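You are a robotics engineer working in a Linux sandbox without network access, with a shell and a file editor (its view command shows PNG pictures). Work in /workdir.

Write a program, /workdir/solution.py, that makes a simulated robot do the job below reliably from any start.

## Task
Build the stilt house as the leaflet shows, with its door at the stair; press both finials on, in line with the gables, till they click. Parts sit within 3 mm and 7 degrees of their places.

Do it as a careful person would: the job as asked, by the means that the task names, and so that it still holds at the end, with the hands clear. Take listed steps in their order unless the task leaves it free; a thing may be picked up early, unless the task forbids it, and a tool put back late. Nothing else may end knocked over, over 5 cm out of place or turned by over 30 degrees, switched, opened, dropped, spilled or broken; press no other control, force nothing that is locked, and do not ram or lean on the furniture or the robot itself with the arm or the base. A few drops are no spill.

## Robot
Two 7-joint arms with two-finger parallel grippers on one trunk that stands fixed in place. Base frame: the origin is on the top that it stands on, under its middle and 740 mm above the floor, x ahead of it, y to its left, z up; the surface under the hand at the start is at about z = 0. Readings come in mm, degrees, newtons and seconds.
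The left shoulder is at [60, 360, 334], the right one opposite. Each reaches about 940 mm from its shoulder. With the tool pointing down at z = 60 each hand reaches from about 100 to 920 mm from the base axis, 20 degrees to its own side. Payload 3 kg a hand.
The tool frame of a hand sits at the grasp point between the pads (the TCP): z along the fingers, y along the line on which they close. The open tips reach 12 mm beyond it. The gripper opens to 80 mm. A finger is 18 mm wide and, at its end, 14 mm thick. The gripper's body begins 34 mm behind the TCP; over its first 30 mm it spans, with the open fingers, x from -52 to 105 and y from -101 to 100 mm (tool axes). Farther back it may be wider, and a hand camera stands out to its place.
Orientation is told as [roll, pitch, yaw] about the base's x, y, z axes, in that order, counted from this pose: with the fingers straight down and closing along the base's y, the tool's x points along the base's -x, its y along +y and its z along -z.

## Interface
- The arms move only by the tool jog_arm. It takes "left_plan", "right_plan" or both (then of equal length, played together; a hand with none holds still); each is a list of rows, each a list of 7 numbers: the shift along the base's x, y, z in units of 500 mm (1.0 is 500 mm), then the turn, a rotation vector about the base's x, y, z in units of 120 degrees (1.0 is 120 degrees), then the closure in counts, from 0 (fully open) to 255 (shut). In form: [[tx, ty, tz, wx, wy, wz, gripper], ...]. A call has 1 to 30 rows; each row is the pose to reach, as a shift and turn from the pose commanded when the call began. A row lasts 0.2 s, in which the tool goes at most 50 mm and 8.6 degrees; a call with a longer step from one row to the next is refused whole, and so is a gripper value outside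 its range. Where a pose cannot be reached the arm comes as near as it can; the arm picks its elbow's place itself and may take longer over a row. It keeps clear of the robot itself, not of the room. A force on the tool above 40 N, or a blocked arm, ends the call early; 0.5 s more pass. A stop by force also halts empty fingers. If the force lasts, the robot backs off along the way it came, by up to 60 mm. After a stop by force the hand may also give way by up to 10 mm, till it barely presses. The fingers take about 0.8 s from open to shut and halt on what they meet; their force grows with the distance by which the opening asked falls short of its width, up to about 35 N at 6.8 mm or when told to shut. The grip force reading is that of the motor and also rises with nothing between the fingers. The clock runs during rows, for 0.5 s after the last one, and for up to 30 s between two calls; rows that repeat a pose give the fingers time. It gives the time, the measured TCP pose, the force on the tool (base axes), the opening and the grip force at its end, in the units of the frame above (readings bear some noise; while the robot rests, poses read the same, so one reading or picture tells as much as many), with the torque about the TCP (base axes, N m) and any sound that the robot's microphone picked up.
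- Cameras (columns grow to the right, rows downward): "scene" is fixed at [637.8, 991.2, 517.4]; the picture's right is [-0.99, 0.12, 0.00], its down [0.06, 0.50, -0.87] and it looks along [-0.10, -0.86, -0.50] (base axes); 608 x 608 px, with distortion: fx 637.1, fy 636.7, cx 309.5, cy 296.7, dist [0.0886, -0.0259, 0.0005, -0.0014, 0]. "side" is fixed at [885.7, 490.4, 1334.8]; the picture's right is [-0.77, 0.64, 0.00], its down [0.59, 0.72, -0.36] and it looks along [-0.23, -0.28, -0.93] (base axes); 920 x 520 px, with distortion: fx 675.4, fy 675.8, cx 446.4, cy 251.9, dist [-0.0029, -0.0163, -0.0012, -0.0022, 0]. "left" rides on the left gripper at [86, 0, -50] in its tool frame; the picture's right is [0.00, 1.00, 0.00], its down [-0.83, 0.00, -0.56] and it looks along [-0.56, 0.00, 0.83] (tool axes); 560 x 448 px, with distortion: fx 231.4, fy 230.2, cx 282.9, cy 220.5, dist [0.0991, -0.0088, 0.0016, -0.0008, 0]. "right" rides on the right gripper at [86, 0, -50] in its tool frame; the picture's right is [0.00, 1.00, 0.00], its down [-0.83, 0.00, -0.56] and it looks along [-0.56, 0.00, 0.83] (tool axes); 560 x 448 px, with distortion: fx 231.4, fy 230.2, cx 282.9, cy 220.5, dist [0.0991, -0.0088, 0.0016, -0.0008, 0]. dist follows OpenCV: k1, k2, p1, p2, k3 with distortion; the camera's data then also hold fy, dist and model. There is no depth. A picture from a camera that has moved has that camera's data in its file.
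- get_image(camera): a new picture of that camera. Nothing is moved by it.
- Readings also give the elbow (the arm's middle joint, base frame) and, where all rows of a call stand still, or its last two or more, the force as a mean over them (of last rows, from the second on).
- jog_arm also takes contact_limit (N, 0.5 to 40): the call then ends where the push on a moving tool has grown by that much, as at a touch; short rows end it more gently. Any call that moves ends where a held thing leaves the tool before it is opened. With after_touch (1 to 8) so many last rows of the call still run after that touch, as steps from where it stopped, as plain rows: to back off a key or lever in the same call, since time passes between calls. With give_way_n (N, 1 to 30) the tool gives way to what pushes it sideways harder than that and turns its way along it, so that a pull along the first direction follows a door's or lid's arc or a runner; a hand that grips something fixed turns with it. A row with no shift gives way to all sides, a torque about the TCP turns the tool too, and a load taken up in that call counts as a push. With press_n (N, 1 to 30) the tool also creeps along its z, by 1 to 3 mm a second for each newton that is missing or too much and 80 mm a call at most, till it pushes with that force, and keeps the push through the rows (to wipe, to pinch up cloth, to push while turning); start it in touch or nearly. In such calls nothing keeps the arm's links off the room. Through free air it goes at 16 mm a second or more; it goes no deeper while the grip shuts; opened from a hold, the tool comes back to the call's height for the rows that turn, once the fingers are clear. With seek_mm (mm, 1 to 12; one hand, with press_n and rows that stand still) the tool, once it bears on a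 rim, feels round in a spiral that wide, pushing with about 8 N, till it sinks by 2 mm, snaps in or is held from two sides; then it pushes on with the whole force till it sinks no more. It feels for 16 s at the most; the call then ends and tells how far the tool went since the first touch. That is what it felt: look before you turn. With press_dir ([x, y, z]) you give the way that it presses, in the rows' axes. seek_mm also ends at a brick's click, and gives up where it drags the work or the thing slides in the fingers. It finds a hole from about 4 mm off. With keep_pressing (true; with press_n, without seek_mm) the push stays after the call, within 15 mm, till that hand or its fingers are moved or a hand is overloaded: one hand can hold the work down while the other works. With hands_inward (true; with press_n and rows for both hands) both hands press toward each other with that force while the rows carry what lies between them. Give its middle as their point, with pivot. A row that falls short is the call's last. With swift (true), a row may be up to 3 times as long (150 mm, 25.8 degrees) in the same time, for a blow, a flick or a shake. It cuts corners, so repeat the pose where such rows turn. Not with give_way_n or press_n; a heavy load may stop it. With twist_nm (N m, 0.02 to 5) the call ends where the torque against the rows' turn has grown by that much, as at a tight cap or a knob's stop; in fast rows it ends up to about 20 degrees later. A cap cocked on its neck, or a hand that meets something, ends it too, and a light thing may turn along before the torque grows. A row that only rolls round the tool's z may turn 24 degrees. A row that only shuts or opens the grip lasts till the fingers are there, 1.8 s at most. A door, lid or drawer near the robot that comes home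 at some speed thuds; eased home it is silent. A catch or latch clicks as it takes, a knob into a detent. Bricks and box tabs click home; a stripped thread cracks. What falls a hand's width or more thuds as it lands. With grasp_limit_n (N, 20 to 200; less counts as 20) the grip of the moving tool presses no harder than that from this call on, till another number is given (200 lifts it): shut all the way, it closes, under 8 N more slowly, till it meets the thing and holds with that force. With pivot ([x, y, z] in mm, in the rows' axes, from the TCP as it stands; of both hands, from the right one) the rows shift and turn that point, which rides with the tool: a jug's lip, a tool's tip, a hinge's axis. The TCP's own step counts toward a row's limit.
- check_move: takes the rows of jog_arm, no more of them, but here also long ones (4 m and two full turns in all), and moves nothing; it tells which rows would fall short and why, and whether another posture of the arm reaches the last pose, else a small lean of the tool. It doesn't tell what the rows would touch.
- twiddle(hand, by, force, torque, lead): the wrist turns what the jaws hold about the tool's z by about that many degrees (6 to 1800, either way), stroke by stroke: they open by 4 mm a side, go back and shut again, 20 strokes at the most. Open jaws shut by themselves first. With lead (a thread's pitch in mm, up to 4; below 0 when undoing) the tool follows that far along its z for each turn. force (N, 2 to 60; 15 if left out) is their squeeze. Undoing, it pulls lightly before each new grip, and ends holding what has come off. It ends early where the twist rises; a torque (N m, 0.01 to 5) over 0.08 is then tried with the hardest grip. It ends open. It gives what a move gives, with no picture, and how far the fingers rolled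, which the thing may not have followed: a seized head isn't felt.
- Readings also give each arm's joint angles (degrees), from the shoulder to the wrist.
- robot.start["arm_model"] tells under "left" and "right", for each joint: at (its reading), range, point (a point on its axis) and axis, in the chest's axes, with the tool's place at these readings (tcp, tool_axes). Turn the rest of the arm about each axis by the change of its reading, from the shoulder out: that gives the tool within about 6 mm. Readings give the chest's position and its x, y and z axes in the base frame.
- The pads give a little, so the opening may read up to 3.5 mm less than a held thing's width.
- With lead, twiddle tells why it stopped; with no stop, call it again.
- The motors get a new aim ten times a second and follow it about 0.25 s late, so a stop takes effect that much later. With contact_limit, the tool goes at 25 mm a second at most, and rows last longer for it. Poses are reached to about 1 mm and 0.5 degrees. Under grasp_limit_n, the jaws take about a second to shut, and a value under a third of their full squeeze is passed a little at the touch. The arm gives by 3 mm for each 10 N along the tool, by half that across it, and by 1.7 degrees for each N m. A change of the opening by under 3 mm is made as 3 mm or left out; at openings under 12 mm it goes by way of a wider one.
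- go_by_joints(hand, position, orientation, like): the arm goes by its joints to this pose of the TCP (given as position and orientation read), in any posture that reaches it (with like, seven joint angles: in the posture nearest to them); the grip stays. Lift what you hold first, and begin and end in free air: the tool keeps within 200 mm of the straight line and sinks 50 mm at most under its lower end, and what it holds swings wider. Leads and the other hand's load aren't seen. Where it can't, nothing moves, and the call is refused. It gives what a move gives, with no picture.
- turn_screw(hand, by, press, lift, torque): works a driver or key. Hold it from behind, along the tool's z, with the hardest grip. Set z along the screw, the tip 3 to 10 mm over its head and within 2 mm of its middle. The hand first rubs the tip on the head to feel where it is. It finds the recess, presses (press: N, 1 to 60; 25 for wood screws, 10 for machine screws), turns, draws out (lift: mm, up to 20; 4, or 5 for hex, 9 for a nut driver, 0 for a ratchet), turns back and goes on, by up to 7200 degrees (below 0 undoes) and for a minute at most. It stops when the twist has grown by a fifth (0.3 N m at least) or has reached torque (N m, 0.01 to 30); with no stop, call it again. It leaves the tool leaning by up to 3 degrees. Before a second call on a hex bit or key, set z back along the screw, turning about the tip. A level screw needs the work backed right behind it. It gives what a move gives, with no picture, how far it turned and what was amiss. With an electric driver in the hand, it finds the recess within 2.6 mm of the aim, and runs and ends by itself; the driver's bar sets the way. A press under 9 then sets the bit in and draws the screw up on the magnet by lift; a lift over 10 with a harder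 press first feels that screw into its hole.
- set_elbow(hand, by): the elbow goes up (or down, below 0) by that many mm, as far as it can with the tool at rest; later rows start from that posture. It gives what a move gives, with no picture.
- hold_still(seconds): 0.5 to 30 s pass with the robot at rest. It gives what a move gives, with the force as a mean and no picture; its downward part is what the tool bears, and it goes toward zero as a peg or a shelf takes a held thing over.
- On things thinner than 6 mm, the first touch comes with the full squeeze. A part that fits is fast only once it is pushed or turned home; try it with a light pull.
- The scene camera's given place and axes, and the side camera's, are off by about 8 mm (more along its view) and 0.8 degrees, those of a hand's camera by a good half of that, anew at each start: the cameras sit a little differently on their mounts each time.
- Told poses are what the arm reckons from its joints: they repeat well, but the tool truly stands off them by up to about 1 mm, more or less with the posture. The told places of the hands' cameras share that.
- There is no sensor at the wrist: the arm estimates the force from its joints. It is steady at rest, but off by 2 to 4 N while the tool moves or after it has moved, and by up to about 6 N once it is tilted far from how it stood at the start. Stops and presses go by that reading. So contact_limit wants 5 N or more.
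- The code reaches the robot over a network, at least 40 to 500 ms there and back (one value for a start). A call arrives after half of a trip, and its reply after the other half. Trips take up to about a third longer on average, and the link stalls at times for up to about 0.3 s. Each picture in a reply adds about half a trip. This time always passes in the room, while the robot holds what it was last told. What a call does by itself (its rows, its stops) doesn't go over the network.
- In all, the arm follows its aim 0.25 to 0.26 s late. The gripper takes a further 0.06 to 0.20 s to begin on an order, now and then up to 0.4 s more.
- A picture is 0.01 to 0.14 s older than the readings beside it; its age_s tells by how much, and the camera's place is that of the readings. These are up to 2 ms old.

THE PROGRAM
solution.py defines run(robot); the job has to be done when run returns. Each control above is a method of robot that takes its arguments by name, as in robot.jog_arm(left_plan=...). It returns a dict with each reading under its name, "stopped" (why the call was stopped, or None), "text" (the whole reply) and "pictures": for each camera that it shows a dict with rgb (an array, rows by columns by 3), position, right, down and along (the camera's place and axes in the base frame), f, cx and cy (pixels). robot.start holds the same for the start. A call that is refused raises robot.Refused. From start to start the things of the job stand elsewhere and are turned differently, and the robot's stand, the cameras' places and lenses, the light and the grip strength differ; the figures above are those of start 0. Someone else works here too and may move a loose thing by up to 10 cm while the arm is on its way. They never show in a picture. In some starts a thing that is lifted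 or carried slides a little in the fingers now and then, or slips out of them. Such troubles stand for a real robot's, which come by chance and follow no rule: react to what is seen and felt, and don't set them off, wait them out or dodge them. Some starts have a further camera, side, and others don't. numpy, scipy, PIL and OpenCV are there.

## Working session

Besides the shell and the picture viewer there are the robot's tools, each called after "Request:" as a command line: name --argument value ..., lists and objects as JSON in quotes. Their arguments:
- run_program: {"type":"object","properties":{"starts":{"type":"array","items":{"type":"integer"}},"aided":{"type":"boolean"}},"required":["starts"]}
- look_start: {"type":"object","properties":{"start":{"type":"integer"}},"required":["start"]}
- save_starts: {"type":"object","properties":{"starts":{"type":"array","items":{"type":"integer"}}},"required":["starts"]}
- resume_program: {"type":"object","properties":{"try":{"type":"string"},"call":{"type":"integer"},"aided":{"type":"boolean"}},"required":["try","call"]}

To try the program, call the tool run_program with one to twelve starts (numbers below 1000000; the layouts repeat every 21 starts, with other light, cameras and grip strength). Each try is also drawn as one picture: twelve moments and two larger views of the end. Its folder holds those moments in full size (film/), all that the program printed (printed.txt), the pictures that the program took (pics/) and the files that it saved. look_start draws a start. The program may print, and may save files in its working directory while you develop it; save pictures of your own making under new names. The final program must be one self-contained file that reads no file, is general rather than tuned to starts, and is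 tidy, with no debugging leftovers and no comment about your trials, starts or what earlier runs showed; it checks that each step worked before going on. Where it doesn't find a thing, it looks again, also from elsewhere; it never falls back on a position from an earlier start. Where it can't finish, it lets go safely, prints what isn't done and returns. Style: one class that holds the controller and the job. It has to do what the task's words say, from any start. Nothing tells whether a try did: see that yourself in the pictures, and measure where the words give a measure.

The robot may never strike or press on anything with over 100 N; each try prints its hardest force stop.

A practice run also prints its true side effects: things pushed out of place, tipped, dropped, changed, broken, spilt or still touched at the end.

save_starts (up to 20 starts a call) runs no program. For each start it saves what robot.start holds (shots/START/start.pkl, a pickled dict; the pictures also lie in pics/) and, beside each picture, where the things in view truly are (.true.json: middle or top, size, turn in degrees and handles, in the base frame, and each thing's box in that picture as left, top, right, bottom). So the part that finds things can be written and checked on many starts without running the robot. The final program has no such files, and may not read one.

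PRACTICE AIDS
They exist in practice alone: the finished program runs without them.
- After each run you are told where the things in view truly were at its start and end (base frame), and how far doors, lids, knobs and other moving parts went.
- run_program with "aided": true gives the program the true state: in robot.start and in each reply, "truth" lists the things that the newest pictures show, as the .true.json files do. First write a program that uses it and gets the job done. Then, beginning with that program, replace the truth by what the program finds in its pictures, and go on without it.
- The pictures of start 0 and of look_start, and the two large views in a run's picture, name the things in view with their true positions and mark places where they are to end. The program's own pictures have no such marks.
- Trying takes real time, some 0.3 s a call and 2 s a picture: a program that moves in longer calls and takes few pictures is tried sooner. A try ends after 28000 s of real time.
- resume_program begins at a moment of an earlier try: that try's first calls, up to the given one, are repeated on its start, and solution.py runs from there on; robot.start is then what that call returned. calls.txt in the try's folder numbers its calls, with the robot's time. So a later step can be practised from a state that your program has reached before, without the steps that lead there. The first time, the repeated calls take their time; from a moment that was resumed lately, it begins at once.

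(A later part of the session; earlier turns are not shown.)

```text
 press 12 F [-0.6  1.1 11.7] [ 0.4 -0.3 -0.2] 4.0 False
 press 16 F [-1.3  0.9 15.8] [ 0.4 -0.6 -0.4] 4.0 False
   [455] jog_arm stopped=None heard: snap
 press 20 F [-2.2  0.8 19.6] [-0.3 -0.1 -1.1] 4.0 True
 [459] seat m0.63 [ 0.2 -0.3  0.1] [-0.1  0.4 -0.3]
== inspect @call 459 t=757
  check boar 0.56/871 wind 0.41/34 door 0.05/32 gabl 0.47/169 gabl 0.14/16 stil 0.06/10 stil 0.03/13 stil 0.12/10 stil 0.07/13 roof 0.73/844 jar 0.54/205 floo 0.36/415 stai 0.40/237 fini 0.53/218 fini 0.50/154
END clock 781 cpu 83 real 1028 calls 469
MISHAPS [('floor', 2), ('finial', 1)] OPEN []

start 11: the program ran to its end; ended at 241 s after 153 calls; force stops 0; side effects: none; picture: runs/017_start11/film.png
truly, at the start (base frame, mm): garden board middle [476.0, 80.0, 9.0], turned 4.0 degrees; stilt middle [592.0, -245.0, 42.0], turned 90.0 degrees; stilt middle [544.0, -245.0, 42.0], turned 90.0 degrees; stilt middle [496.0, -245.0, 42.0], turned 90.0 degrees; stilt middle [448.0, -245.0, 42.0], turned 90.0 degrees; house floor middle [665.0, 295.0, 18.0], turned 105.0 degrees; window wall middle [558.0, -110.0, 37.0], turned 90.0 degrees; door wall middle [613.0, -110.0, 37.0], turned 90.0 degrees; gable middle [503.0, -110.0, 58.0], turned 90.0 degrees; gable middle [448.0, -110.0, 58.0], turned 90.0 degrees; tiled stair middle [327.0, 483.0, 29.0], turned -99.0 degrees; model jar middle [527.0, 483.0, 17.0], turned 164.0 degrees; house roof middle [464.0, 323.0, 45.0], turned 118.0 degrees; crossed finial middle [613.0, 546.0, 8.0], turned 166.0 degrees; crossed finial middle [498.0, 558.0, 8.0], turned 85.0 degrees; leaflet middle [260.0, 173.0, 133.0], turned 91.0 degrees
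truly, at the end (base frame, mm): garden board middle [477.0, 80.0, 9.0], turned 4.0 degrees; stilt middle [429.0, 120.0, 42.0], turned -86.0 degrees; stilt middle [482.0, -183.0, 6.0], turned -90.0 degrees; stilt middle [517.0, 127.0, 42.0], turned -86.0 degrees; stilt middle [432.0, 78.0, 42.0], turned -176.0 degrees; house floor middle [665.0, 295.0, 18.0], turned 105.0 degrees; window wall middle [558.0, -110.0, 37.0], turned 90.0 degrees; door wall middle [613.0, -110.0, 37.0], turned 90.0 degrees; gable middle [503.0, -110.0, 58.0], turned 90.0 degrees; gable middle [448.0, -110.0, 58.0], turned 90.0 degrees; tiled stair middle [327.0, 483.0, 29.0], turned -99.0 degrees; model jar middle [527.0, 483.0, 17.0], turned 164.0 degrees; house roof middle [464.0, 323.0, 45.0], turned 118.0 degrees; crossed finial middle [613.0, 546.0, 8.0], turned 166.0 degrees; crossed finial middle [498.0, 558.0, 8.0], turned 85.0 degrees; leaflet middle [260.0, 173.0, 133.0], turned 91.0 degrees
base [-0.1  0.   0. ] [-0.  -0.1  0. ] vis [129, 69]
 [132] load m0.82/0.75 [0.1 0.2 0.1] [-0.1  0.2 -0.4] base [-0.  0.  0.] [ 0. -0.  0.] vis [128, 72]
   [134] jog_arm stopped=stopped in row 5 (right hand): the force on the tool changed by as much as was asked; the commanded pose now lies on the row's line, as far along as t
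 lower 10.9 F [ 0.7 -1.8  2.1] off [ 0.5  0.3 10.9]
 [137] load m0.72/0.72 [-0.1 -0.1 -0. ] [ 0.  -0.2 -0.1] base [-0.  -0.   0.1] [-0. -0. -0.] vis [129, 67]
   [139] jog_arm stopped=stopped in row 6 (right hand): the force on the tool changed by as much as was asked; the commanded pose now lies on the row's line, as far along as t
 lower 11.1 F [-1.4 -1.2 -1.9] off [ 0.6  0.1 11.1]
   [141] jog_arm stopped=stopped in row 6 (right hand): the force on the tool changed by as much as was asked; the commanded pose now lies on the row's line, as far along as t
 lower 10.7 F [-1.  -1.4 -0.7] off [-0.6  0.1 10.7]
   [143] jog_arm stopped=stopped in row 5 (right hand): the force on the tool changed by as much as was asked; the commanded pose now lies on the row's line, as far along as t
 lower 12.1 F [ 1.  -0.7  1.4] off [ 0.1  0.6 12.1]
   [145] jog_arm stopped=stopped in row 5 (right hand): the force on the tool changed by as much as was asked; the commanded pose now lies on the row's line, as far along as t
 lower 10.9 F [-1.3  0.   2.1] off [ 1.  -0.5 10.9]
   [147] jog_arm stopped=stopped in row 5 (right hand): the force on the tool changed by as much as was asked; the commanded pose now lies on the row's line, as far along as t
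 lower 12.3 F [-0.6 -0.9  0.3] off [-0.5  0.6 12.3]
 lower -0.1 F [-0.5 -0.3  2.5] off [ 0.4  0.4 -0.1]
 [153] seat m0.66 [ 0.1 -0.2  0.4] [ 0.1 -0.1 -1.1]
== stilt 3 @call 153 t=240
Trying again: no grip is found for the stilt.
== stilt 3 @call 153 t=240
Trying again: no grip is found for the stilt.
== stilt 3 @call 153 t=240
Trying again: no grip is found for the stilt.
== stilt 3 @call 153 t=240
Trying again: no grip is found for the stilt.
== stilt 3 @call 153 t=240
Trying again: no grip is found for the stilt.
== stilt 3 @call 153 t=240
Trying again: no grip is found for the stilt.
== stilt 3 @call 153 t=240
Trying again: no grip is found for the stilt.
== stilt 3 @call 153 t=240
FAIL no grip is found for the stilt
END clock 240 cpu 750 real 1276 calls 153
MISHAPS [('stilt', 1), ('stilt', 8)] OPEN ['stilt', 'floor', 'window wall', 'door wall', 'gable', 'gable', 'jar', 'stair', 'roof', 'finial', 'finial']

start 12: the program ran to its end; ended at 941 s after 440 calls; force stops 0; side effects: none; picture: runs/017_start12/film.png
truly, at the start (base frame, mm): garden board middle [561.0, 109.0, 9.0], turned -83.0 degrees; stilt middle [592.0, -245.0, 42.0], turned 90.0 degrees; stilt middle [544.0, -245.0, 42.0], turned 90.0 degrees; stilt middle [496.0, -245.0, 42.0], turned 90.0 degrees; stilt middle [448.0, -245.0, 42.0], turned 90.0 degrees; house floor middle [649.0, 366.0, 18.0], turned -20.0 degrees; window wall middle [558.0, -110.0, 37.0], turned 90.0 degrees; door wall middle [613.0, -110.0, 37.0], turned 90.0 degrees; gable middle [503.0, -110.0, 58.0], turned 90.0 degrees; gable middle [448.0, -110.0, 58.0], turned 90.0 degrees; tiled stair middle [673.0, 577.0, 29.0], turned -141.0 degrees; model jar middle [547.0, 532.0, 17.0], turned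 -144.0 degrees; house roof middle [464.0, 315.0, 45.0], turned 89.0 degrees; crossed finial middle [260.0, 480.0, 8.0], turned -63.0 degrees; crossed finial middle [329.0, 377.0, 8.0], turned -157.0 degrees
truly, at the end (base frame, mm): garden board middle [562.0, 109.0, 9.0], turned -83.0 degrees; stilt middle [600.0, 159.0, 41.0], turned -82.0 degrees; stilt middle [611.0, 71.0, 41.0], turned -83.0 degrees; stilt middle [558.0, 153.0, 42.0], turned -82.0 degrees; stilt middle [570.0, 66.0, 42.0], turned 97.0 degrees; house floor middle [585.0, 112.0, 84.0], turned -83.0 degrees; window wall middle [621.0, 116.0, 95.0], turned 97.0 degrees; door wall middle [550.0, 107.0, 95.0], turned 97.0 degrees; gable middle [578.0, 172.0, 116.0], turned -173.0 degrees; gable middle [593.0, 53.0, 116.0], turned 8.0 degrees; tiled stair middle [509.0, 102.0, 42.0], turned -83.0 degrees; model jar middle [507.0, 55.0, 30.0], turned -140.0 degrees; house roof middle [586.0, 113.0, 151.0], turned -83.0 degrees; crossed finial middle [593.0, 57.0, 205.0], turned 96.0 degrees; crossed finial middle [578.0, 170.0, 205.0], turned 98.0 degrees
.4 0.9 0.7] [-0.  -0.   0.1]
== finial 12 @call 320 t=670
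 plan left c98 w16 lean 40/50 open 36/32
 [325] confirm m0.83 [-1.  -1.   0.1] [-0.  -0.   0.3]
 [340] load m0.48/0.46 [ 0.6  0.4 -0. ] [ 0.2 -0.3  0.6] base [ 0.   0.  -0.1] [-0.  -0.  -0.1] vis [159, 74]
 [343] load m0.76/0.72 [-0.6 -1.4  0.4] [ 0.1  0.2 -0.1] base [-0.1  0.2 -0. ] [ 0. -0. -0.] vis [159, 78]
 lower -1.0 F [-0.3  2.2  2.1] off [-0.  -0.1 -0.9]
 [349] seat m0.72 [-0.7  0.3  1.7] [ 0.4  0.2 40.1]
== finial 12 @call 349 t=741
 plan left c1 w4 lean 0/0 open 24/20
 [357] seat m0.63 [-0.1  0.   1.1] [-0.1  0.2 40.3]
 press 8 F [-0.4  1.1  8.5] [ 1.1 -0.6 -0.7] 3.8 False
 press 12 F [ 0.   0.2 11.7] [ 0.   0.1 -0.2] 3.8 False
 press 16 F [-1.3  0.1 15.9] [ 0.6 -0.4 -0.4] 3.8 False
   [365] jog_arm stopped=None heard: snap
 press 20 F [-1.1  0.3 20.2] [-0.3 -0.1 -1. ] 3.8 True
 [369] seat m0.32 [ 0.  -0.5  0.1] [-0.3 -0.2 -0. ]
== finial 13 @call 369 t=782
 plan left c17 w16 lean 10/10 open 36/32
 [374] confirm m0.90 [-0.  -0.1  0.3] [ 0. -0.  0.]
 [380] load m0.81/0.73 [ 0.6  0.3 -0.2] [ 0.1  0.  -0.2] base None vis [224]
   [382] jog_arm stopped=stopped in row 8 (left hand): the force on the tool changed by as much as was asked; the commanded pose now lies on the row's line, as far along as th
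 lower 2.4 F [-0.5 -0.4  0.8] off [0.8 0.5 2.4]
 put down [557.1 420.    8. ]
 plan left c96 w16 lean 20/70 open 36/32
 [388] confirm m0.91 [0.  0.6 0.3] [-0. -0. -0.]
 [397] load m0.78/0.68 [ 1.  -0.5 -0.8] [-0.2 -0.  -0.1] base [-0.1 -0.6  0. ] [-0.1 -0.1  0.7] vis [200, 82]
 [400] load m0.58/0.52 [-0.9  0.   0.6] [-0.1 -0.1  0.1] base [-0.1 -0.5 -0.2] [ 0. -0.  0.] vis [200, 89]
 lower -1.0 F [-1.6  4.4  1.8] off [ 0.2 -0.3 -1. ]
 [406] seat m0.58 [-0.1  0.1  1.1] [ 0.3  0.5 -0.1]
== finial 13 @call 406 t=863
 plan left c0 w4 lean 0/0 open 24/20
 [415] seat m0.63 [ 0.2 -0.1  1. ] [ 0.1  0.4 -0.4]
 press 8 F [-1.8  0.4  8.3] [ 0.8  0.  -0.6] 3.8 False
 press 12 F [-1.4  1.  12.2] [ 0.2 -0.7  0. ] 3.8 False
 press 16 F [-1.8  0.6 16. ] [ 0.3  0.  -0.2] 3.8 False
   [423] jog_arm stopped=None heard: snap
 press 20 F [-2.7  1.3 19.6] [ 0.9 -0.2 -1.1] 3.8 True
 [427] seat m0.57 [0.3 0.1 0. ] [ 0.2 -0.2  0.2]
== inspect @call 427 t=910
  check boar 0.55/879 wind 0.01/35 door 0.37/41 gabl 0.51/192 gabl 0.15/16 stil 0.18/7 stil 0.21/13 stil 0.20/14 stil 0.09/15 roof 0.70/874 floo 0.31/413 jar 0.45/173 fini 0.31/161 fini 0.52/219 stai 0.35/232
END clock 941 cpu 86 real 1212 calls 438
MISHAPS [] OPEN []

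start 14: the program ran to its end; ended at 770 s after 510 calls; force stops 0; side effects: none; picture: runs/017_start14/film.png
truly, at the start (base frame, mm): garden board middle [633.0, 83.0, 9.0], turned 3.0 degrees; stilt middle [592.0, -245.0, 42.0], turned 90.0 degrees; stilt middle [544.0, -245.0, 42.0], turned 90.0 degrees; stilt middle [496.0, -245.0, 42.0], turned 90.0 degrees; stilt middle [448.0, -245.0, 42.0], turned 90.0 degrees; house floor middle [630.0, 421.0, 18.0], turned 31.0 degrees; window wall middle [558.0, -110.0, 37.0], turned 90.0 degrees; door wall middle [613.0, -110.0, 37.0], turned 90.0 degrees; gable middle [503.0, -110.0, 58.0], turned 90.0 degrees; gable middle [448.0, -110.0, 58.0], turned 90.0 degrees; tiled stair middle [286.0, 453.0, 29.0], turned 15.0 degrees; model jar middle [632.0, 225.0, 17.0], turned -90.0 degrees; house roof middle [460.0, 315.0, 45.0], turned 87.0 degrees; crossed finial middle [486.0, 137.0, 8.0], turned 171.0 degrees; crossed finial middle [302.0, 376.0, 8.0], turned 39.0 degrees; leaflet middle [231.0, 73.0, 133.0], turned 100.0 degrees
truly, at the end (base frame, mm): garden board middle [634.0, 83.0, 9.0], turned 3.0 degrees; stilt middle [587.0, 124.0, 41.0], turned -87.0 degrees; stilt middle [675.0, 129.0, 42.0], turned -87.0 degrees; stilt middle [590.0, 82.0, 41.0], turned -177.0 degrees; stilt middle [678.0, 87.0, 42.0], turned -177.0 degrees; house floor middle [633.0, 106.0, 84.0], turned 3.0 degrees; window wall middle [631.0, 141.0, 95.0], turned -177.0 degrees; door wall middle [634.0, 70.0, 95.0], turned -177.0 degrees; gable middle [572.0, 103.0, 116.0], turned 93.0 degrees; gable middle [691.0, 108.0, 116.0], turned 93.0 degrees; tiled stair middle [637.0, 30.0, 42.0],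 turned 3.0 degrees; model jar middle [684.0, 24.0, 30.0], turned 105.0 degrees; house roof middle [630.0, 105.0, 151.0], turned 3.0 degrees; crossed finial middle [573.0, 103.0, 205.0], turned -178.0 degrees; crossed finial middle [687.0, 108.0, 205.0], turned 3.0 degrees
0.1] [-0. -0. -0.] vis [194, 94]
 [389] load m0.39/0.39 [-0.3  0.2 -0.1] [-0.1 -0.2 -0.1] base [ 0.1 -0.2  0.1] [0. 0. 0.] vis [161, 86]
 lower 0.4 F [ 1.5 -0.4  3.7] off [0.3 0.2 0.3]
 [395] seat m0.61 [0.3 0.1 0.4] [0.1 0.  0.1]
== roof 11 @call 395 t=586
 plan left c2 w16 lean 0/0 open 36/32
 [402] confirm m0.82 [-0.9 -0.2  0.4] [ 0.  0. -0.]
 [410] load m0.77/0.73 [-0.1  0.4 -0.2] [ 0.1 -0.2 -0. ] base [-0.3 -0.1 -0. ] [ 0. -0. -0.] vis [435, 232]
 [413] load m0.79/0.73 [0.2 0.2 0. ] [-0.   0.1 -0.1] base [-0.1 -0.   0. ] [-0.  0. -0.] vis [435, 338]
 lower -0.1 F [-1.5  0.6  1.6] off [ 0.3 -0.1 -0.1]
 [419] seat m0.77 [ 0.5  0.  -0.5] [ 0.1  0.1 -0.1]
== finial 12 @call 419 t=626
 plan left c98 w16 lean 20/70 open 36/32
 [425] confirm m0.82 [-0.7  0.3  0.1] [-0.  -0.  -0.5]
 [433] load m0.63/0.65 [ 0.9  0.5 -1. ] [-0.1 -0.1  0. ] base [-0.3  0.  -0. ] [-0. -0.  0.] vis [203, 67]
 [436] load m0.61/0.66 [ 0.1  0.2 -0. ] [-0.   0.  -0.1] base [-0.  0.  0.] [-0.  0. -0.] vis [202, 65]
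 lower -0.7 F [-1.7  0.3  2. ] off [-0.2 -0.4 -0.7]
 [442] seat m0.55 [-0.3 -0.2  1.7] [-0.1  0.2 -0.1]
== finial 12 @call 442 t=661
 plan left c4 w4 lean 0/0 open 24/20
 [449] seat m0.71 [-0.  -0.7  0.7] [ 0.9 -0.   0.2]
 press 8 F [-1.9 -0.3  8.1] [ 0.9 -0.6 -0.4] 3.9 False
   [455] jog_arm stopped=None heard: snap
 press 12 F [-2.5 -0.3 10.9] [ 0.4  0.  -1.2] 3.9 True
 [459] seat m0.32 [-0.1 -0.3 -0.2] [ 0.1 -0.4 -0.4]
== finial 13 @call 459 t=685
 plan left c96 w16 lean 40/50 open 36/32
 [465] confirm m0.83 [0.2 0.8 0.2] [ 0.  -0.  -0.2]
 [473] load m0.60/0.67 [ 1.1  0.3 -0.6] [-0.4  0.7 -0.5] base [-0.7 -0.2 -0.2] [ 0.1  0.2 -0.1] vis [161, 81]
 [476] load m0.60/0.63 [ 0.1 -0.3 -0.3] [-0.3  0.1 -0.1] base [-0.3 -0.5 -0. ] [ 0.   0.1 -0.3] vis [162, 84]
 lower -0.3 F [ 0.  -1.5  1.3] off [ 0.  -0.9 -0.3]
 [482] seat m0.65 [-0.4 -0.2  1.7] [-0.1  0.1 59.8]
== finial 13 @call 482 t=720
 plan left c2 w4 lean 0/0 open 24/20
 [489] seat m0.59 [-0.3 -0.1  1.5] [ 0.3 -0.2 60. ]
 press 8 F [-1.3 -0.9  7.3] [ 0.3 -0.4 -0.6] 3.7 False
   [495] jog_arm stopped=None heard: snap
 press 12 F [-1.   0.2 10.9] [ 0.3 -0.2 -1.2] 3.7 True
 [499] seat m0.56 [-0.   0.3  0.5] [ 0.2 -0.1  0.3]
== inspect @call 499 t=746
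  check boar 0.44/831 wind 0.01/13 door 0.00/0 gabl 0.53/177 gabl 0.23/161 stil 0.06/12 stil 0.13/4 stil 0.06/8 stil 0.04/7 roof 0.75/941 floo 0.28/401 jar 0.35/145 fini 0.55/214 fini 0.46/285 stai 0.30/85
END clock 770 cpu 88 real 1114 calls 510
MISHAPS [('stair', 2)] OPEN []

start 15: the program ran to its end; ended at 559 s after 289 calls; force stops 0; side effects: none; picture: runs/017_start15/film.png
truly, at the start (base frame, mm): garden board middle [551.0, 65.0, 9.0], turned 5.0 degrees; stilt middle [592.0, -245.0, 42.0], turned 90.0 degrees; stilt middle [544.0, -245.0, 42.0], turned 90.0 degrees; stilt middle [496.0, -245.0, 42.0], turned 90.0 degrees; stilt middle [448.0, -245.0, 42.0], turned 90.0 degrees; house floor middle [656.0, 509.0, 18.0], turned -84.0 degrees; window wall middle [558.0, -110.0, 37.0], turned 90.0 degrees; door wall middle [613.0, -110.0, 37.0], turned 90.0 degrees; gable middle [503.0, -110.0, 58.0], turned 90.0 degrees; gable middle [448.0, -110.0, 58.0], turned 90.0 degrees; tiled stair middle [713.0, 342.0, 29.0], turned 80.0 degrees; model jar middle [283.0, 291.0, 17.0], turned -135.0 degrees; house roof middle [574.0, 317.0, 45.0], turned 87.0 degrees; crossed finial middle [411.0, 478.0, 8.0], turned 3.0 degrees; crossed finial middle [234.0, 442.0, 8.0], turned -28.0 degrees; leaflet middle [246.0, -2.0, 133.0], turned 86.0 degrees
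truly, at the end (base frame, mm): garden board middle [551.0, 65.0, 9.0], turned 5.0 degrees; stilt middle [667.0, -255.0, 6.0], turned 58.0 degrees; stilt middle [503.0, 105.0, 42.0], turned -84.0 degrees; stilt middle [590.0, 113.0, 42.0], turned -84.0 degrees; stilt middle [506.0, 63.0, 42.0], turned -175.0 degrees; house floor middle [656.0, 509.0, 18.0], turned -84.0 degrees; window wall middle [558.0, -110.0, 37.0], turned 90.0 degrees; door wall middle [613.0, -110.0, 37.0], turned 90.0 degrees; gable middle [503.0, -110.0, 58.0], turned 90.0 degrees; gable middle [448.0, -110.0, 58.0], turned 90.0 degrees; tiled stair middle [713.0, 342.0, 29.0], turned 80.0 degrees; model jar middle [283.0, 291.0, 17.0], turned -135.0 degrees; house roof middle [574.0, 317.0, 45.0], turned 87.0 degrees; crossed finial middle [411.0, 478.0, 8.0], turned 3.0 degrees; crossed finial middle [234.0, 442.0, 8.0], turned -28.0 degrees; leaflet middle [246.0, -2.0, 133.0], turned 86.0 degrees
-253.,    6.]), [0.74, 0.67, -0.0])
  [235] best place stilt m0.39 views 5 [ 667.3 -252.9    6.3] [0.74, 0.68, -0.01]
  check door 0.39/1101
== stilt 3 @call 235 t=444
 plan right c160 w12 lean 41/50 open 32/28
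 [238] MISS stilt by lose m0.13 at [ 668.  -253.2    6.6] 
Trying again: the stilt is not where it was.
   find level=True 0.26 (array([ 667., -253.,    6.]), [0.74, 0.68, -0.01])
   find level=False 0.19 (array([ 511., -121.,   94.]), [0.19, -0.85, 0.49])
  [246] best place stilt m0.28 views 3 [ 667.3 -253.2    6. ] [0.74, 0.67, -0.01]
   find level=True 0.43 (array([ 667., -253.,    6.]), [0.73, 0.68, -0.01])
   find level=False 0.36 (array([ 667., -253.,    6.]), [0.74, 0.67, -0.01])
  [252] best place stilt m0.48 views 5 [ 667.3 -253.1    6.1] [0.74, 0.67, -0.01]
  check door 0.42/1142
== stilt 3 @call 252 t=478
 plan right c160 w12 lean 40/50 open 32/28
 [255] MISS stilt by lose m0.13 at [ 667.8 -252.8    6.4] 
Trying again: the stilt is not where it was.
   find level=True 0.21 (array([ 659., -261.,    6.]), [-0.74, -0.67, -0.01])
   find level=False 0.22 (array([ 522., -142.,  117.]), [0.28, -0.66, 0.7])
  [263] best place stilt m0.23 views 3 [ 667.3 -253.3    6.1] [0.74, 0.67, -0.02]
   find level=True 0.42 (array([ 667., -253.,    6.]), [0.74, 0.67, -0.02])
   find level=False 0.41 (array([ 667., -253.,    6.]), [0.74, 0.67, -0.01])
  [269] best place stilt m0.45 views 5 [ 667.4 -253.     6.1] [0.74, 0.67, -0.01]
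  check door 0.41/1169
== stilt 3 @call 269 t=513
 plan right c158 w12 lean 41/50 open 32/28
 [272] MISS stilt by lose m0.13 at [ 667.8 -252.9    6.4] 
Trying again: the stilt is not where it was.
   find level=True 0.23 (array([ 659., -261.,    6.]), [-0.74, -0.67, -0.01])
   find level=False 0.22 (array([ 512., -123.,   94.]), [0.25, -0.37, 0.9])
  [280] best place stilt m0.24 views 3 [ 667.3 -253.3    6.3] [0.74, 0.67, -0.02]
   find level=True 0.39 (array([ 667., -253.,    6.]), [0.73, 0.68, -0.02])
   find level=False 0.40 (array([ 667., -253.,    6.]), [0.74, 0.67, -0.01])
  [286] best place stilt m0.44 views 5 [ 667.2 -252.9    6.1] [0.74, 0.67, -0.01]
  check door 0.39/1154
== stilt 3 @call 286 t=549
 plan right c159 w12 lean 41/50 open 32/28
 [289] MISS stilt by lose m0.10 at [ 667.9 -252.9    6.5] 
FAIL the stilt is not where it was
END clock 558 cpu 101 real 673 calls 289
MISHAPS [('stilt', 1), ('stilt', 8)] OPEN ['stilt', 'floor', 'window wall', 'door wall', 'gable', 'gable', 'jar', 'stair', 'roof', 'finial', 'finial']
```

```bash
cd /workdir; for d in runs/017_*; do echo "$d"; grep -E "MISS .* by lose|left the tool|Trying again|force" $d/printed.txt | grep -v "changed by as much" | cut -c1-150 | uniq | head -8; done
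```

```text
runs/017_start0
   [139] jog_arm stopped=stopped in row 4 (left hand): the held thing left the tool; the commanded pose is now the measured one heard: thud
 [139] MISS floor by lose m0.93 at [617.6 347.3 164.1] held
Trying again: the floor has left the fingers.
runs/017_start11
   [70] jog_arm stopped=stopped in row 8 (right hand): the held thing left the tool; the commanded pose is now the measured one
 [70] MISS stilt by lose m0.77 at [ 563.9 -137.2  155.3] held
Trying again: the stilt has left the fingers.
Trying again: no grip is found for the stilt.
runs/017_start12
runs/017_start14
Trying again: the stair does not go in.
Trying again: the stair has slid too far in the fingers.
runs/017_start15
   [48] jog_arm stopped=stopped in row 7 (right hand): the held thing left the tool; the commanded pose is now the measured one heard: thud
 [48] MISS stilt by lose m0.85 at [ 591.2 -163.2  155.1] held
Trying again: the stilt has left the fingers.
 [159] MISS stilt by lose m0.08 at [ 667.9 -252.9    6.3] 
Trying again: the stilt is not where it was.
 [175] MISS stilt by lose m0.10 at [ 667.6 -253.3    6.2] 
Trying again: the stilt is not where it was.
 [192] MISS stilt by lose m0.11 at [ 667.9 -252.9    6.4] 
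runs/017_start2
Trying again: the left hand finds no way.
runs/017_start3
   [259] jog_arm stopped=stopped in row 16 (left hand): the held thing left the tool; the commanded pose is now the measured one heard: thud
 [259] MISS jar by lose m0.67 at [615.1 330.6 161. ] held
Trying again: the jar has left the fingers.
Trying again: no grip is found for the jar.
runs/017_start4
 [371] MISS finial by lose m0.25 at [525.8 143.5 205.5] 
Trying again: the finial is not seen in its seat.
   [377] jog_arm stopped=stopped in row 5 (left hand): the force on the tool passed its limit at 46 N (the readings are from after the stop); the comm
   [379] jog_arm stopped=stopped in row 2 (left hand): the force on the tool passed its limit at 49 N (the readings are from after the stop); the comm
runs/017_start5
runs/017_start6
Trying again: the stair does not go in.
runs/017_start7
Trying again: the stilt has slid too far in the fingers.
runs/017_start9
   [138] jog_arm stopped=stopped in row 4 (left hand): the held thing left the tool; the commanded pose is now the measured one
 [138] MISS floor by lose m0.92 at [610.5 313.3 164. ] held
Trying again: the floor has left the fingers.
   [159] jog_arm stopped=stopped in row 5 (left hand): the held thing left the tool; the commanded pose is now the measured one heard: thud
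 [159] MISS floor by lose m0.94 at [612.6 316.  163.7] held
Trying again: the floor has left the fingers.
   [359] jog_arm stopped=stopped in row 4 (left hand): the held thing left the tool; the commanded pose is now the measured one
 [359] MISS finial by lose m0.84 at [587.  383.1 107.6] held
```

```bash
cd /workdir; grep -n -A28 "== finial 12" runs/017_start4/printed.txt | cut -c1-230 | head -60
```

```text
90:== finial 12 @call 329 t=519
91- plan left c100 w16 lean 20/70 open 36/32
92- [332] confirm m0.86 [ 0.6 -0.4  0. ] [-0.  -0.   0.1]
93- [343] load m0.75/0.68 [ 0.6  0.6 -0.7] [ 0.1 -0.1  0.2] base [-0.2  0.1  0.2] [ 0.1 -0.  -0. ] vis [201, 91]
94- [346] load m0.71/0.66 [-0.3 -0.   0.1] [ 0.1 -0.1 -0. ] base [-0.  0.  0.] [ 0. -0. -0.] vis [201, 83]
95- lower -0.5 F [-0.1  1.7  1.7] off [ 0.3 -0.3 -0.6]
96- [352] seat m0.58 [ 0.  -0.2  1.5] [ 0.2  0.1 19.8]
97:== finial 12 @call 352 t=554
98- plan left c4 w4 lean 0/0 open 24/20
99- [359] seat m0.68 [ 0.1 -0.4  1. ] [ 0.6 -0.  19.9]
100- press 8 F [-0.4  0.7  7.4] [-0.1 -0.3 -0.5] 3.8 False
101- press 12 F [-1.7  0.7 13.1] [ 0.8  0.  -0.2] 3.8 False
102- press 16 F [-2.7  1.5 16.2] [ 0.2 -0.2 -0.2] 3.8 False
103-   [367] jog_arm stopped=None heard: snap
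104- press 20 F [-1.7  1.6 19.4] [ 0.4  0.1 -1.1] 3.8 True
105- [371] MISS finial by lose m0.25 at [525.8 143.5 205.5] 
106-Trying again: the finial is not seen in its seat.
107-   [377] jog_arm stopped=stopped in row 5 (left hand): the force on the tool passed its limit at 46 N (the readings are from after the stop); the commanded pose is now the mea
108-   [379] jog_arm stopped=stopped in row 2 (left hand): the force on the tool passed its limit at 49 N (the readings are from after the stop); the commanded pose is now the mea
109-   [380] jog_arm stopped=None heard: thud, thud
110-   find level=True 0.00 None
111-   find level=False 0.07 (array([588., -43.,  34.]), [-0.78, -0.01, -0.62])
112-  [382] best place finial m0.07 views 3 [588.2 -42.7  34. ] [-0.78, -0.01, -0.62]
113-   find level=True 0.00 None
114-   find level=False 0.26 (array([564., 155.,  33.]), [0.29, -0.8, 0.52])
115-  [390] best place finial m0.26 views 6 [564.3 155.2  32.8] [0.29, -0.8, 0.52]
116-   find level=True 0.33 (array([559., 154.,  33.]), [0.22, -0.82, 0.52])
117-   find level=False 0.25 (array([572., 160.,  26.]), [-0.01, 0.97, 0.24])
118-  [392] best place finial m0.33 views 3 [558.6 154.3  32.8] [0.22, -0.82, 0.52]
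119-  check boar 0.47/1494 wind 0.01/31 door 0.00/0 gabl 0.03/467 gabl 0.11/155 stil 0.15/10 stil 0.11/8 stil 0.09/22 stil 0.00/0 roof 0.03/2155 floo 0.06/711 jar 0.42/197 stai 0.42/149
120- [392] MISS gable by check_things m0.04 at [523.3 143.7 116.7] 
121- [392] MISS gable by check_things m0.06 at [640.1 121.4 116.5] 
122- [392] MISS roof by check_things m0.04 at [581.7 132.9 151.1] 
123- [392] MISS floor by check_things m0.04 at [581.6 132.9  84. ] 
124-   find level=True 0.20 (array([524., 259.,  58.]), [-0.0, -0.0, 1.0])
125-   find level=False 0.82 (array([545., 293.,  12.]), [0.47, 0.87, 0.14])
```

View /workdir/runs/017_start4/film.png

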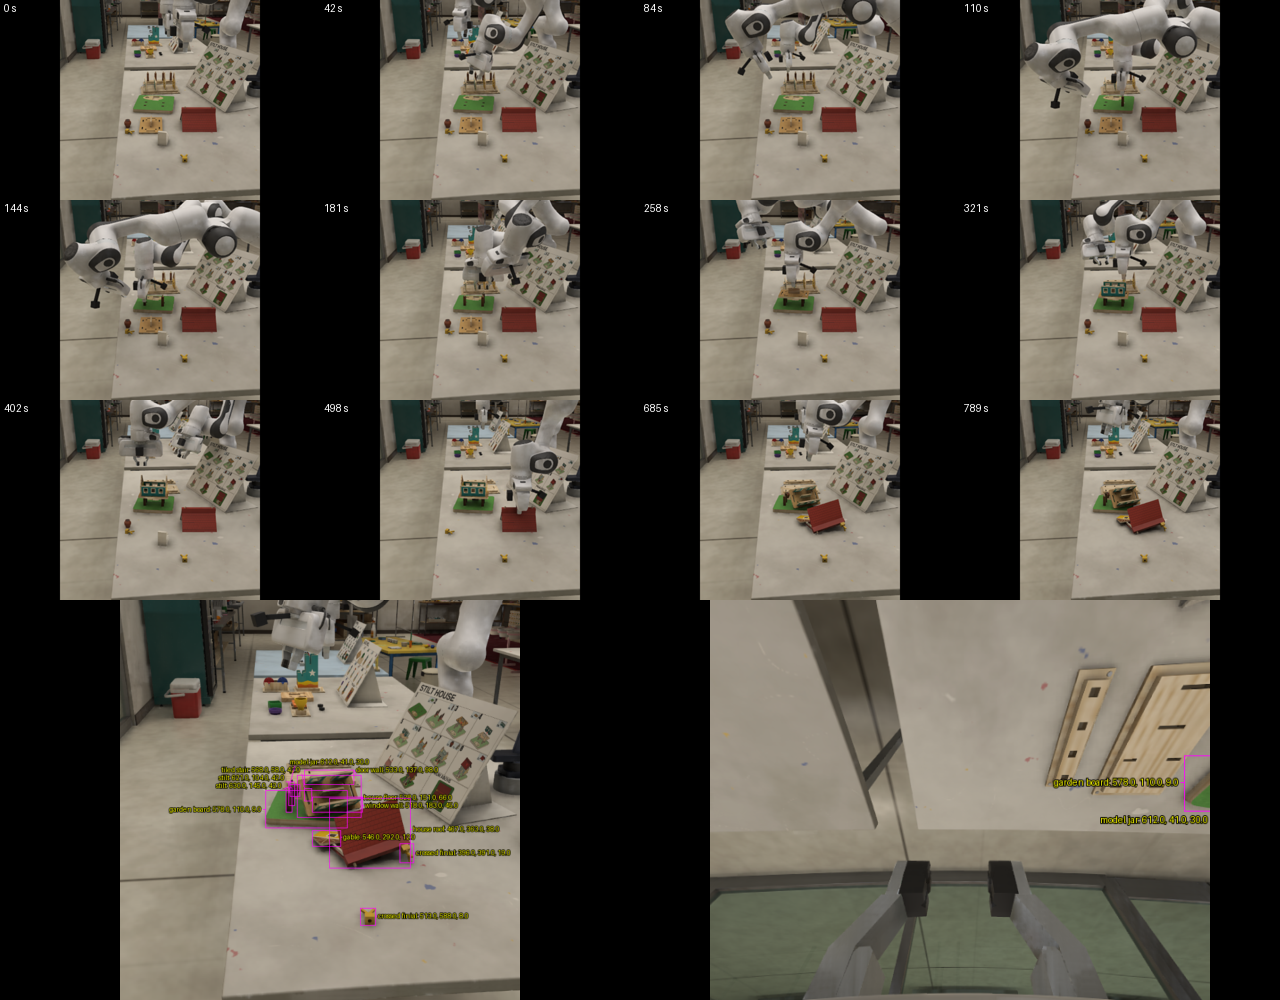

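```bash
cd /workdir/dev; cat > sn.py <<'E'
"""sn.py run:call[:tag] ..: draws the last snapshot at these calls"""
from rp import *
def show(specs,out='/workdir/v/a.png',size=300,pad=20,cols=4):
    ims=[]; L=[]; cache={}
    for spec in specs:
        name,call,*tag=spec.split(':')
        if name not in cache: cache[name]=records(name)
        run,R,SN=cache[name]
        c=[s for s in SN if s[2]['call']==int(call) and not s[1].startswith('pre') and (not tag or s[1]==tag[0])]
        b,V,T=snap(R,c[-1]); b.things=b.without(b.things,T)+T
        for v in V[:3]:
            for d in (0,1): ims.append(draw(b,v,T,crop=T,size=size,pad=pad,dots=d)); L.append(f'{spec[-10:]} {b.merit(T[0],[v]):.2f}' if d else '')
    mosaic(ims,out,cols=cols,labels=L)
if __name__=='__main__': show(sys.argv[1:])
E
python sn.py 017_start4:371 017_start12:369 017_start15:159 017_start15:175
```

```text
(no output)
```

View /workdir/v/a.png

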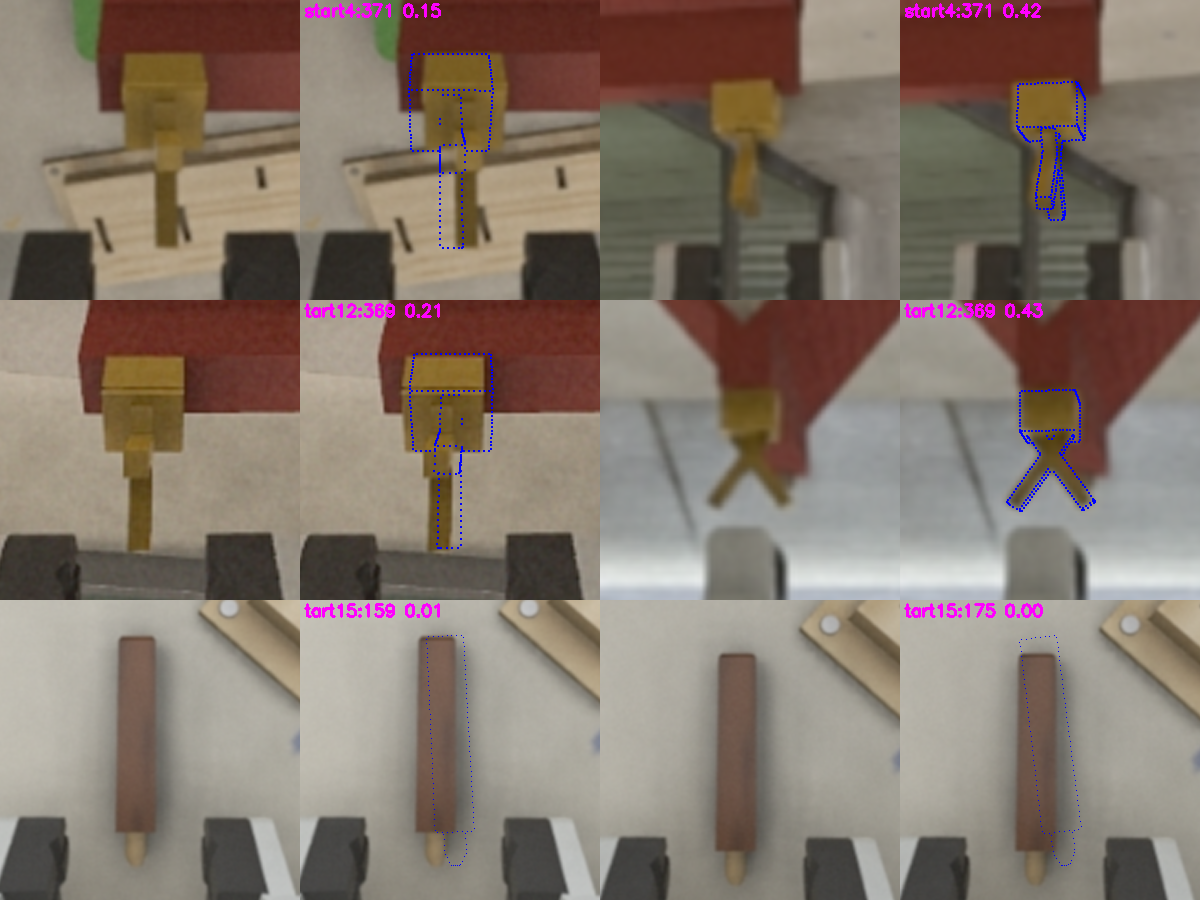

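```bash
cd /workdir; ls; wc -l src/*
```

```text
dev
pics
runs
shots
solution.py
src
start0
v
   59 src/p0_head.py
   74 src/p1_geometry.py
  231 src/p2_shapes.py
  124 src/p3_arm.py
   68 src/p4_motion.py
  228 src/p5_views.py
  207 src/p6_search.py
  201 src/p7_room.py
  196 src/p8_plan.py
  192 src/p90_stock.py
  170 src/p91_handle.py
  121 src/p92_job.py
 1871 total
```

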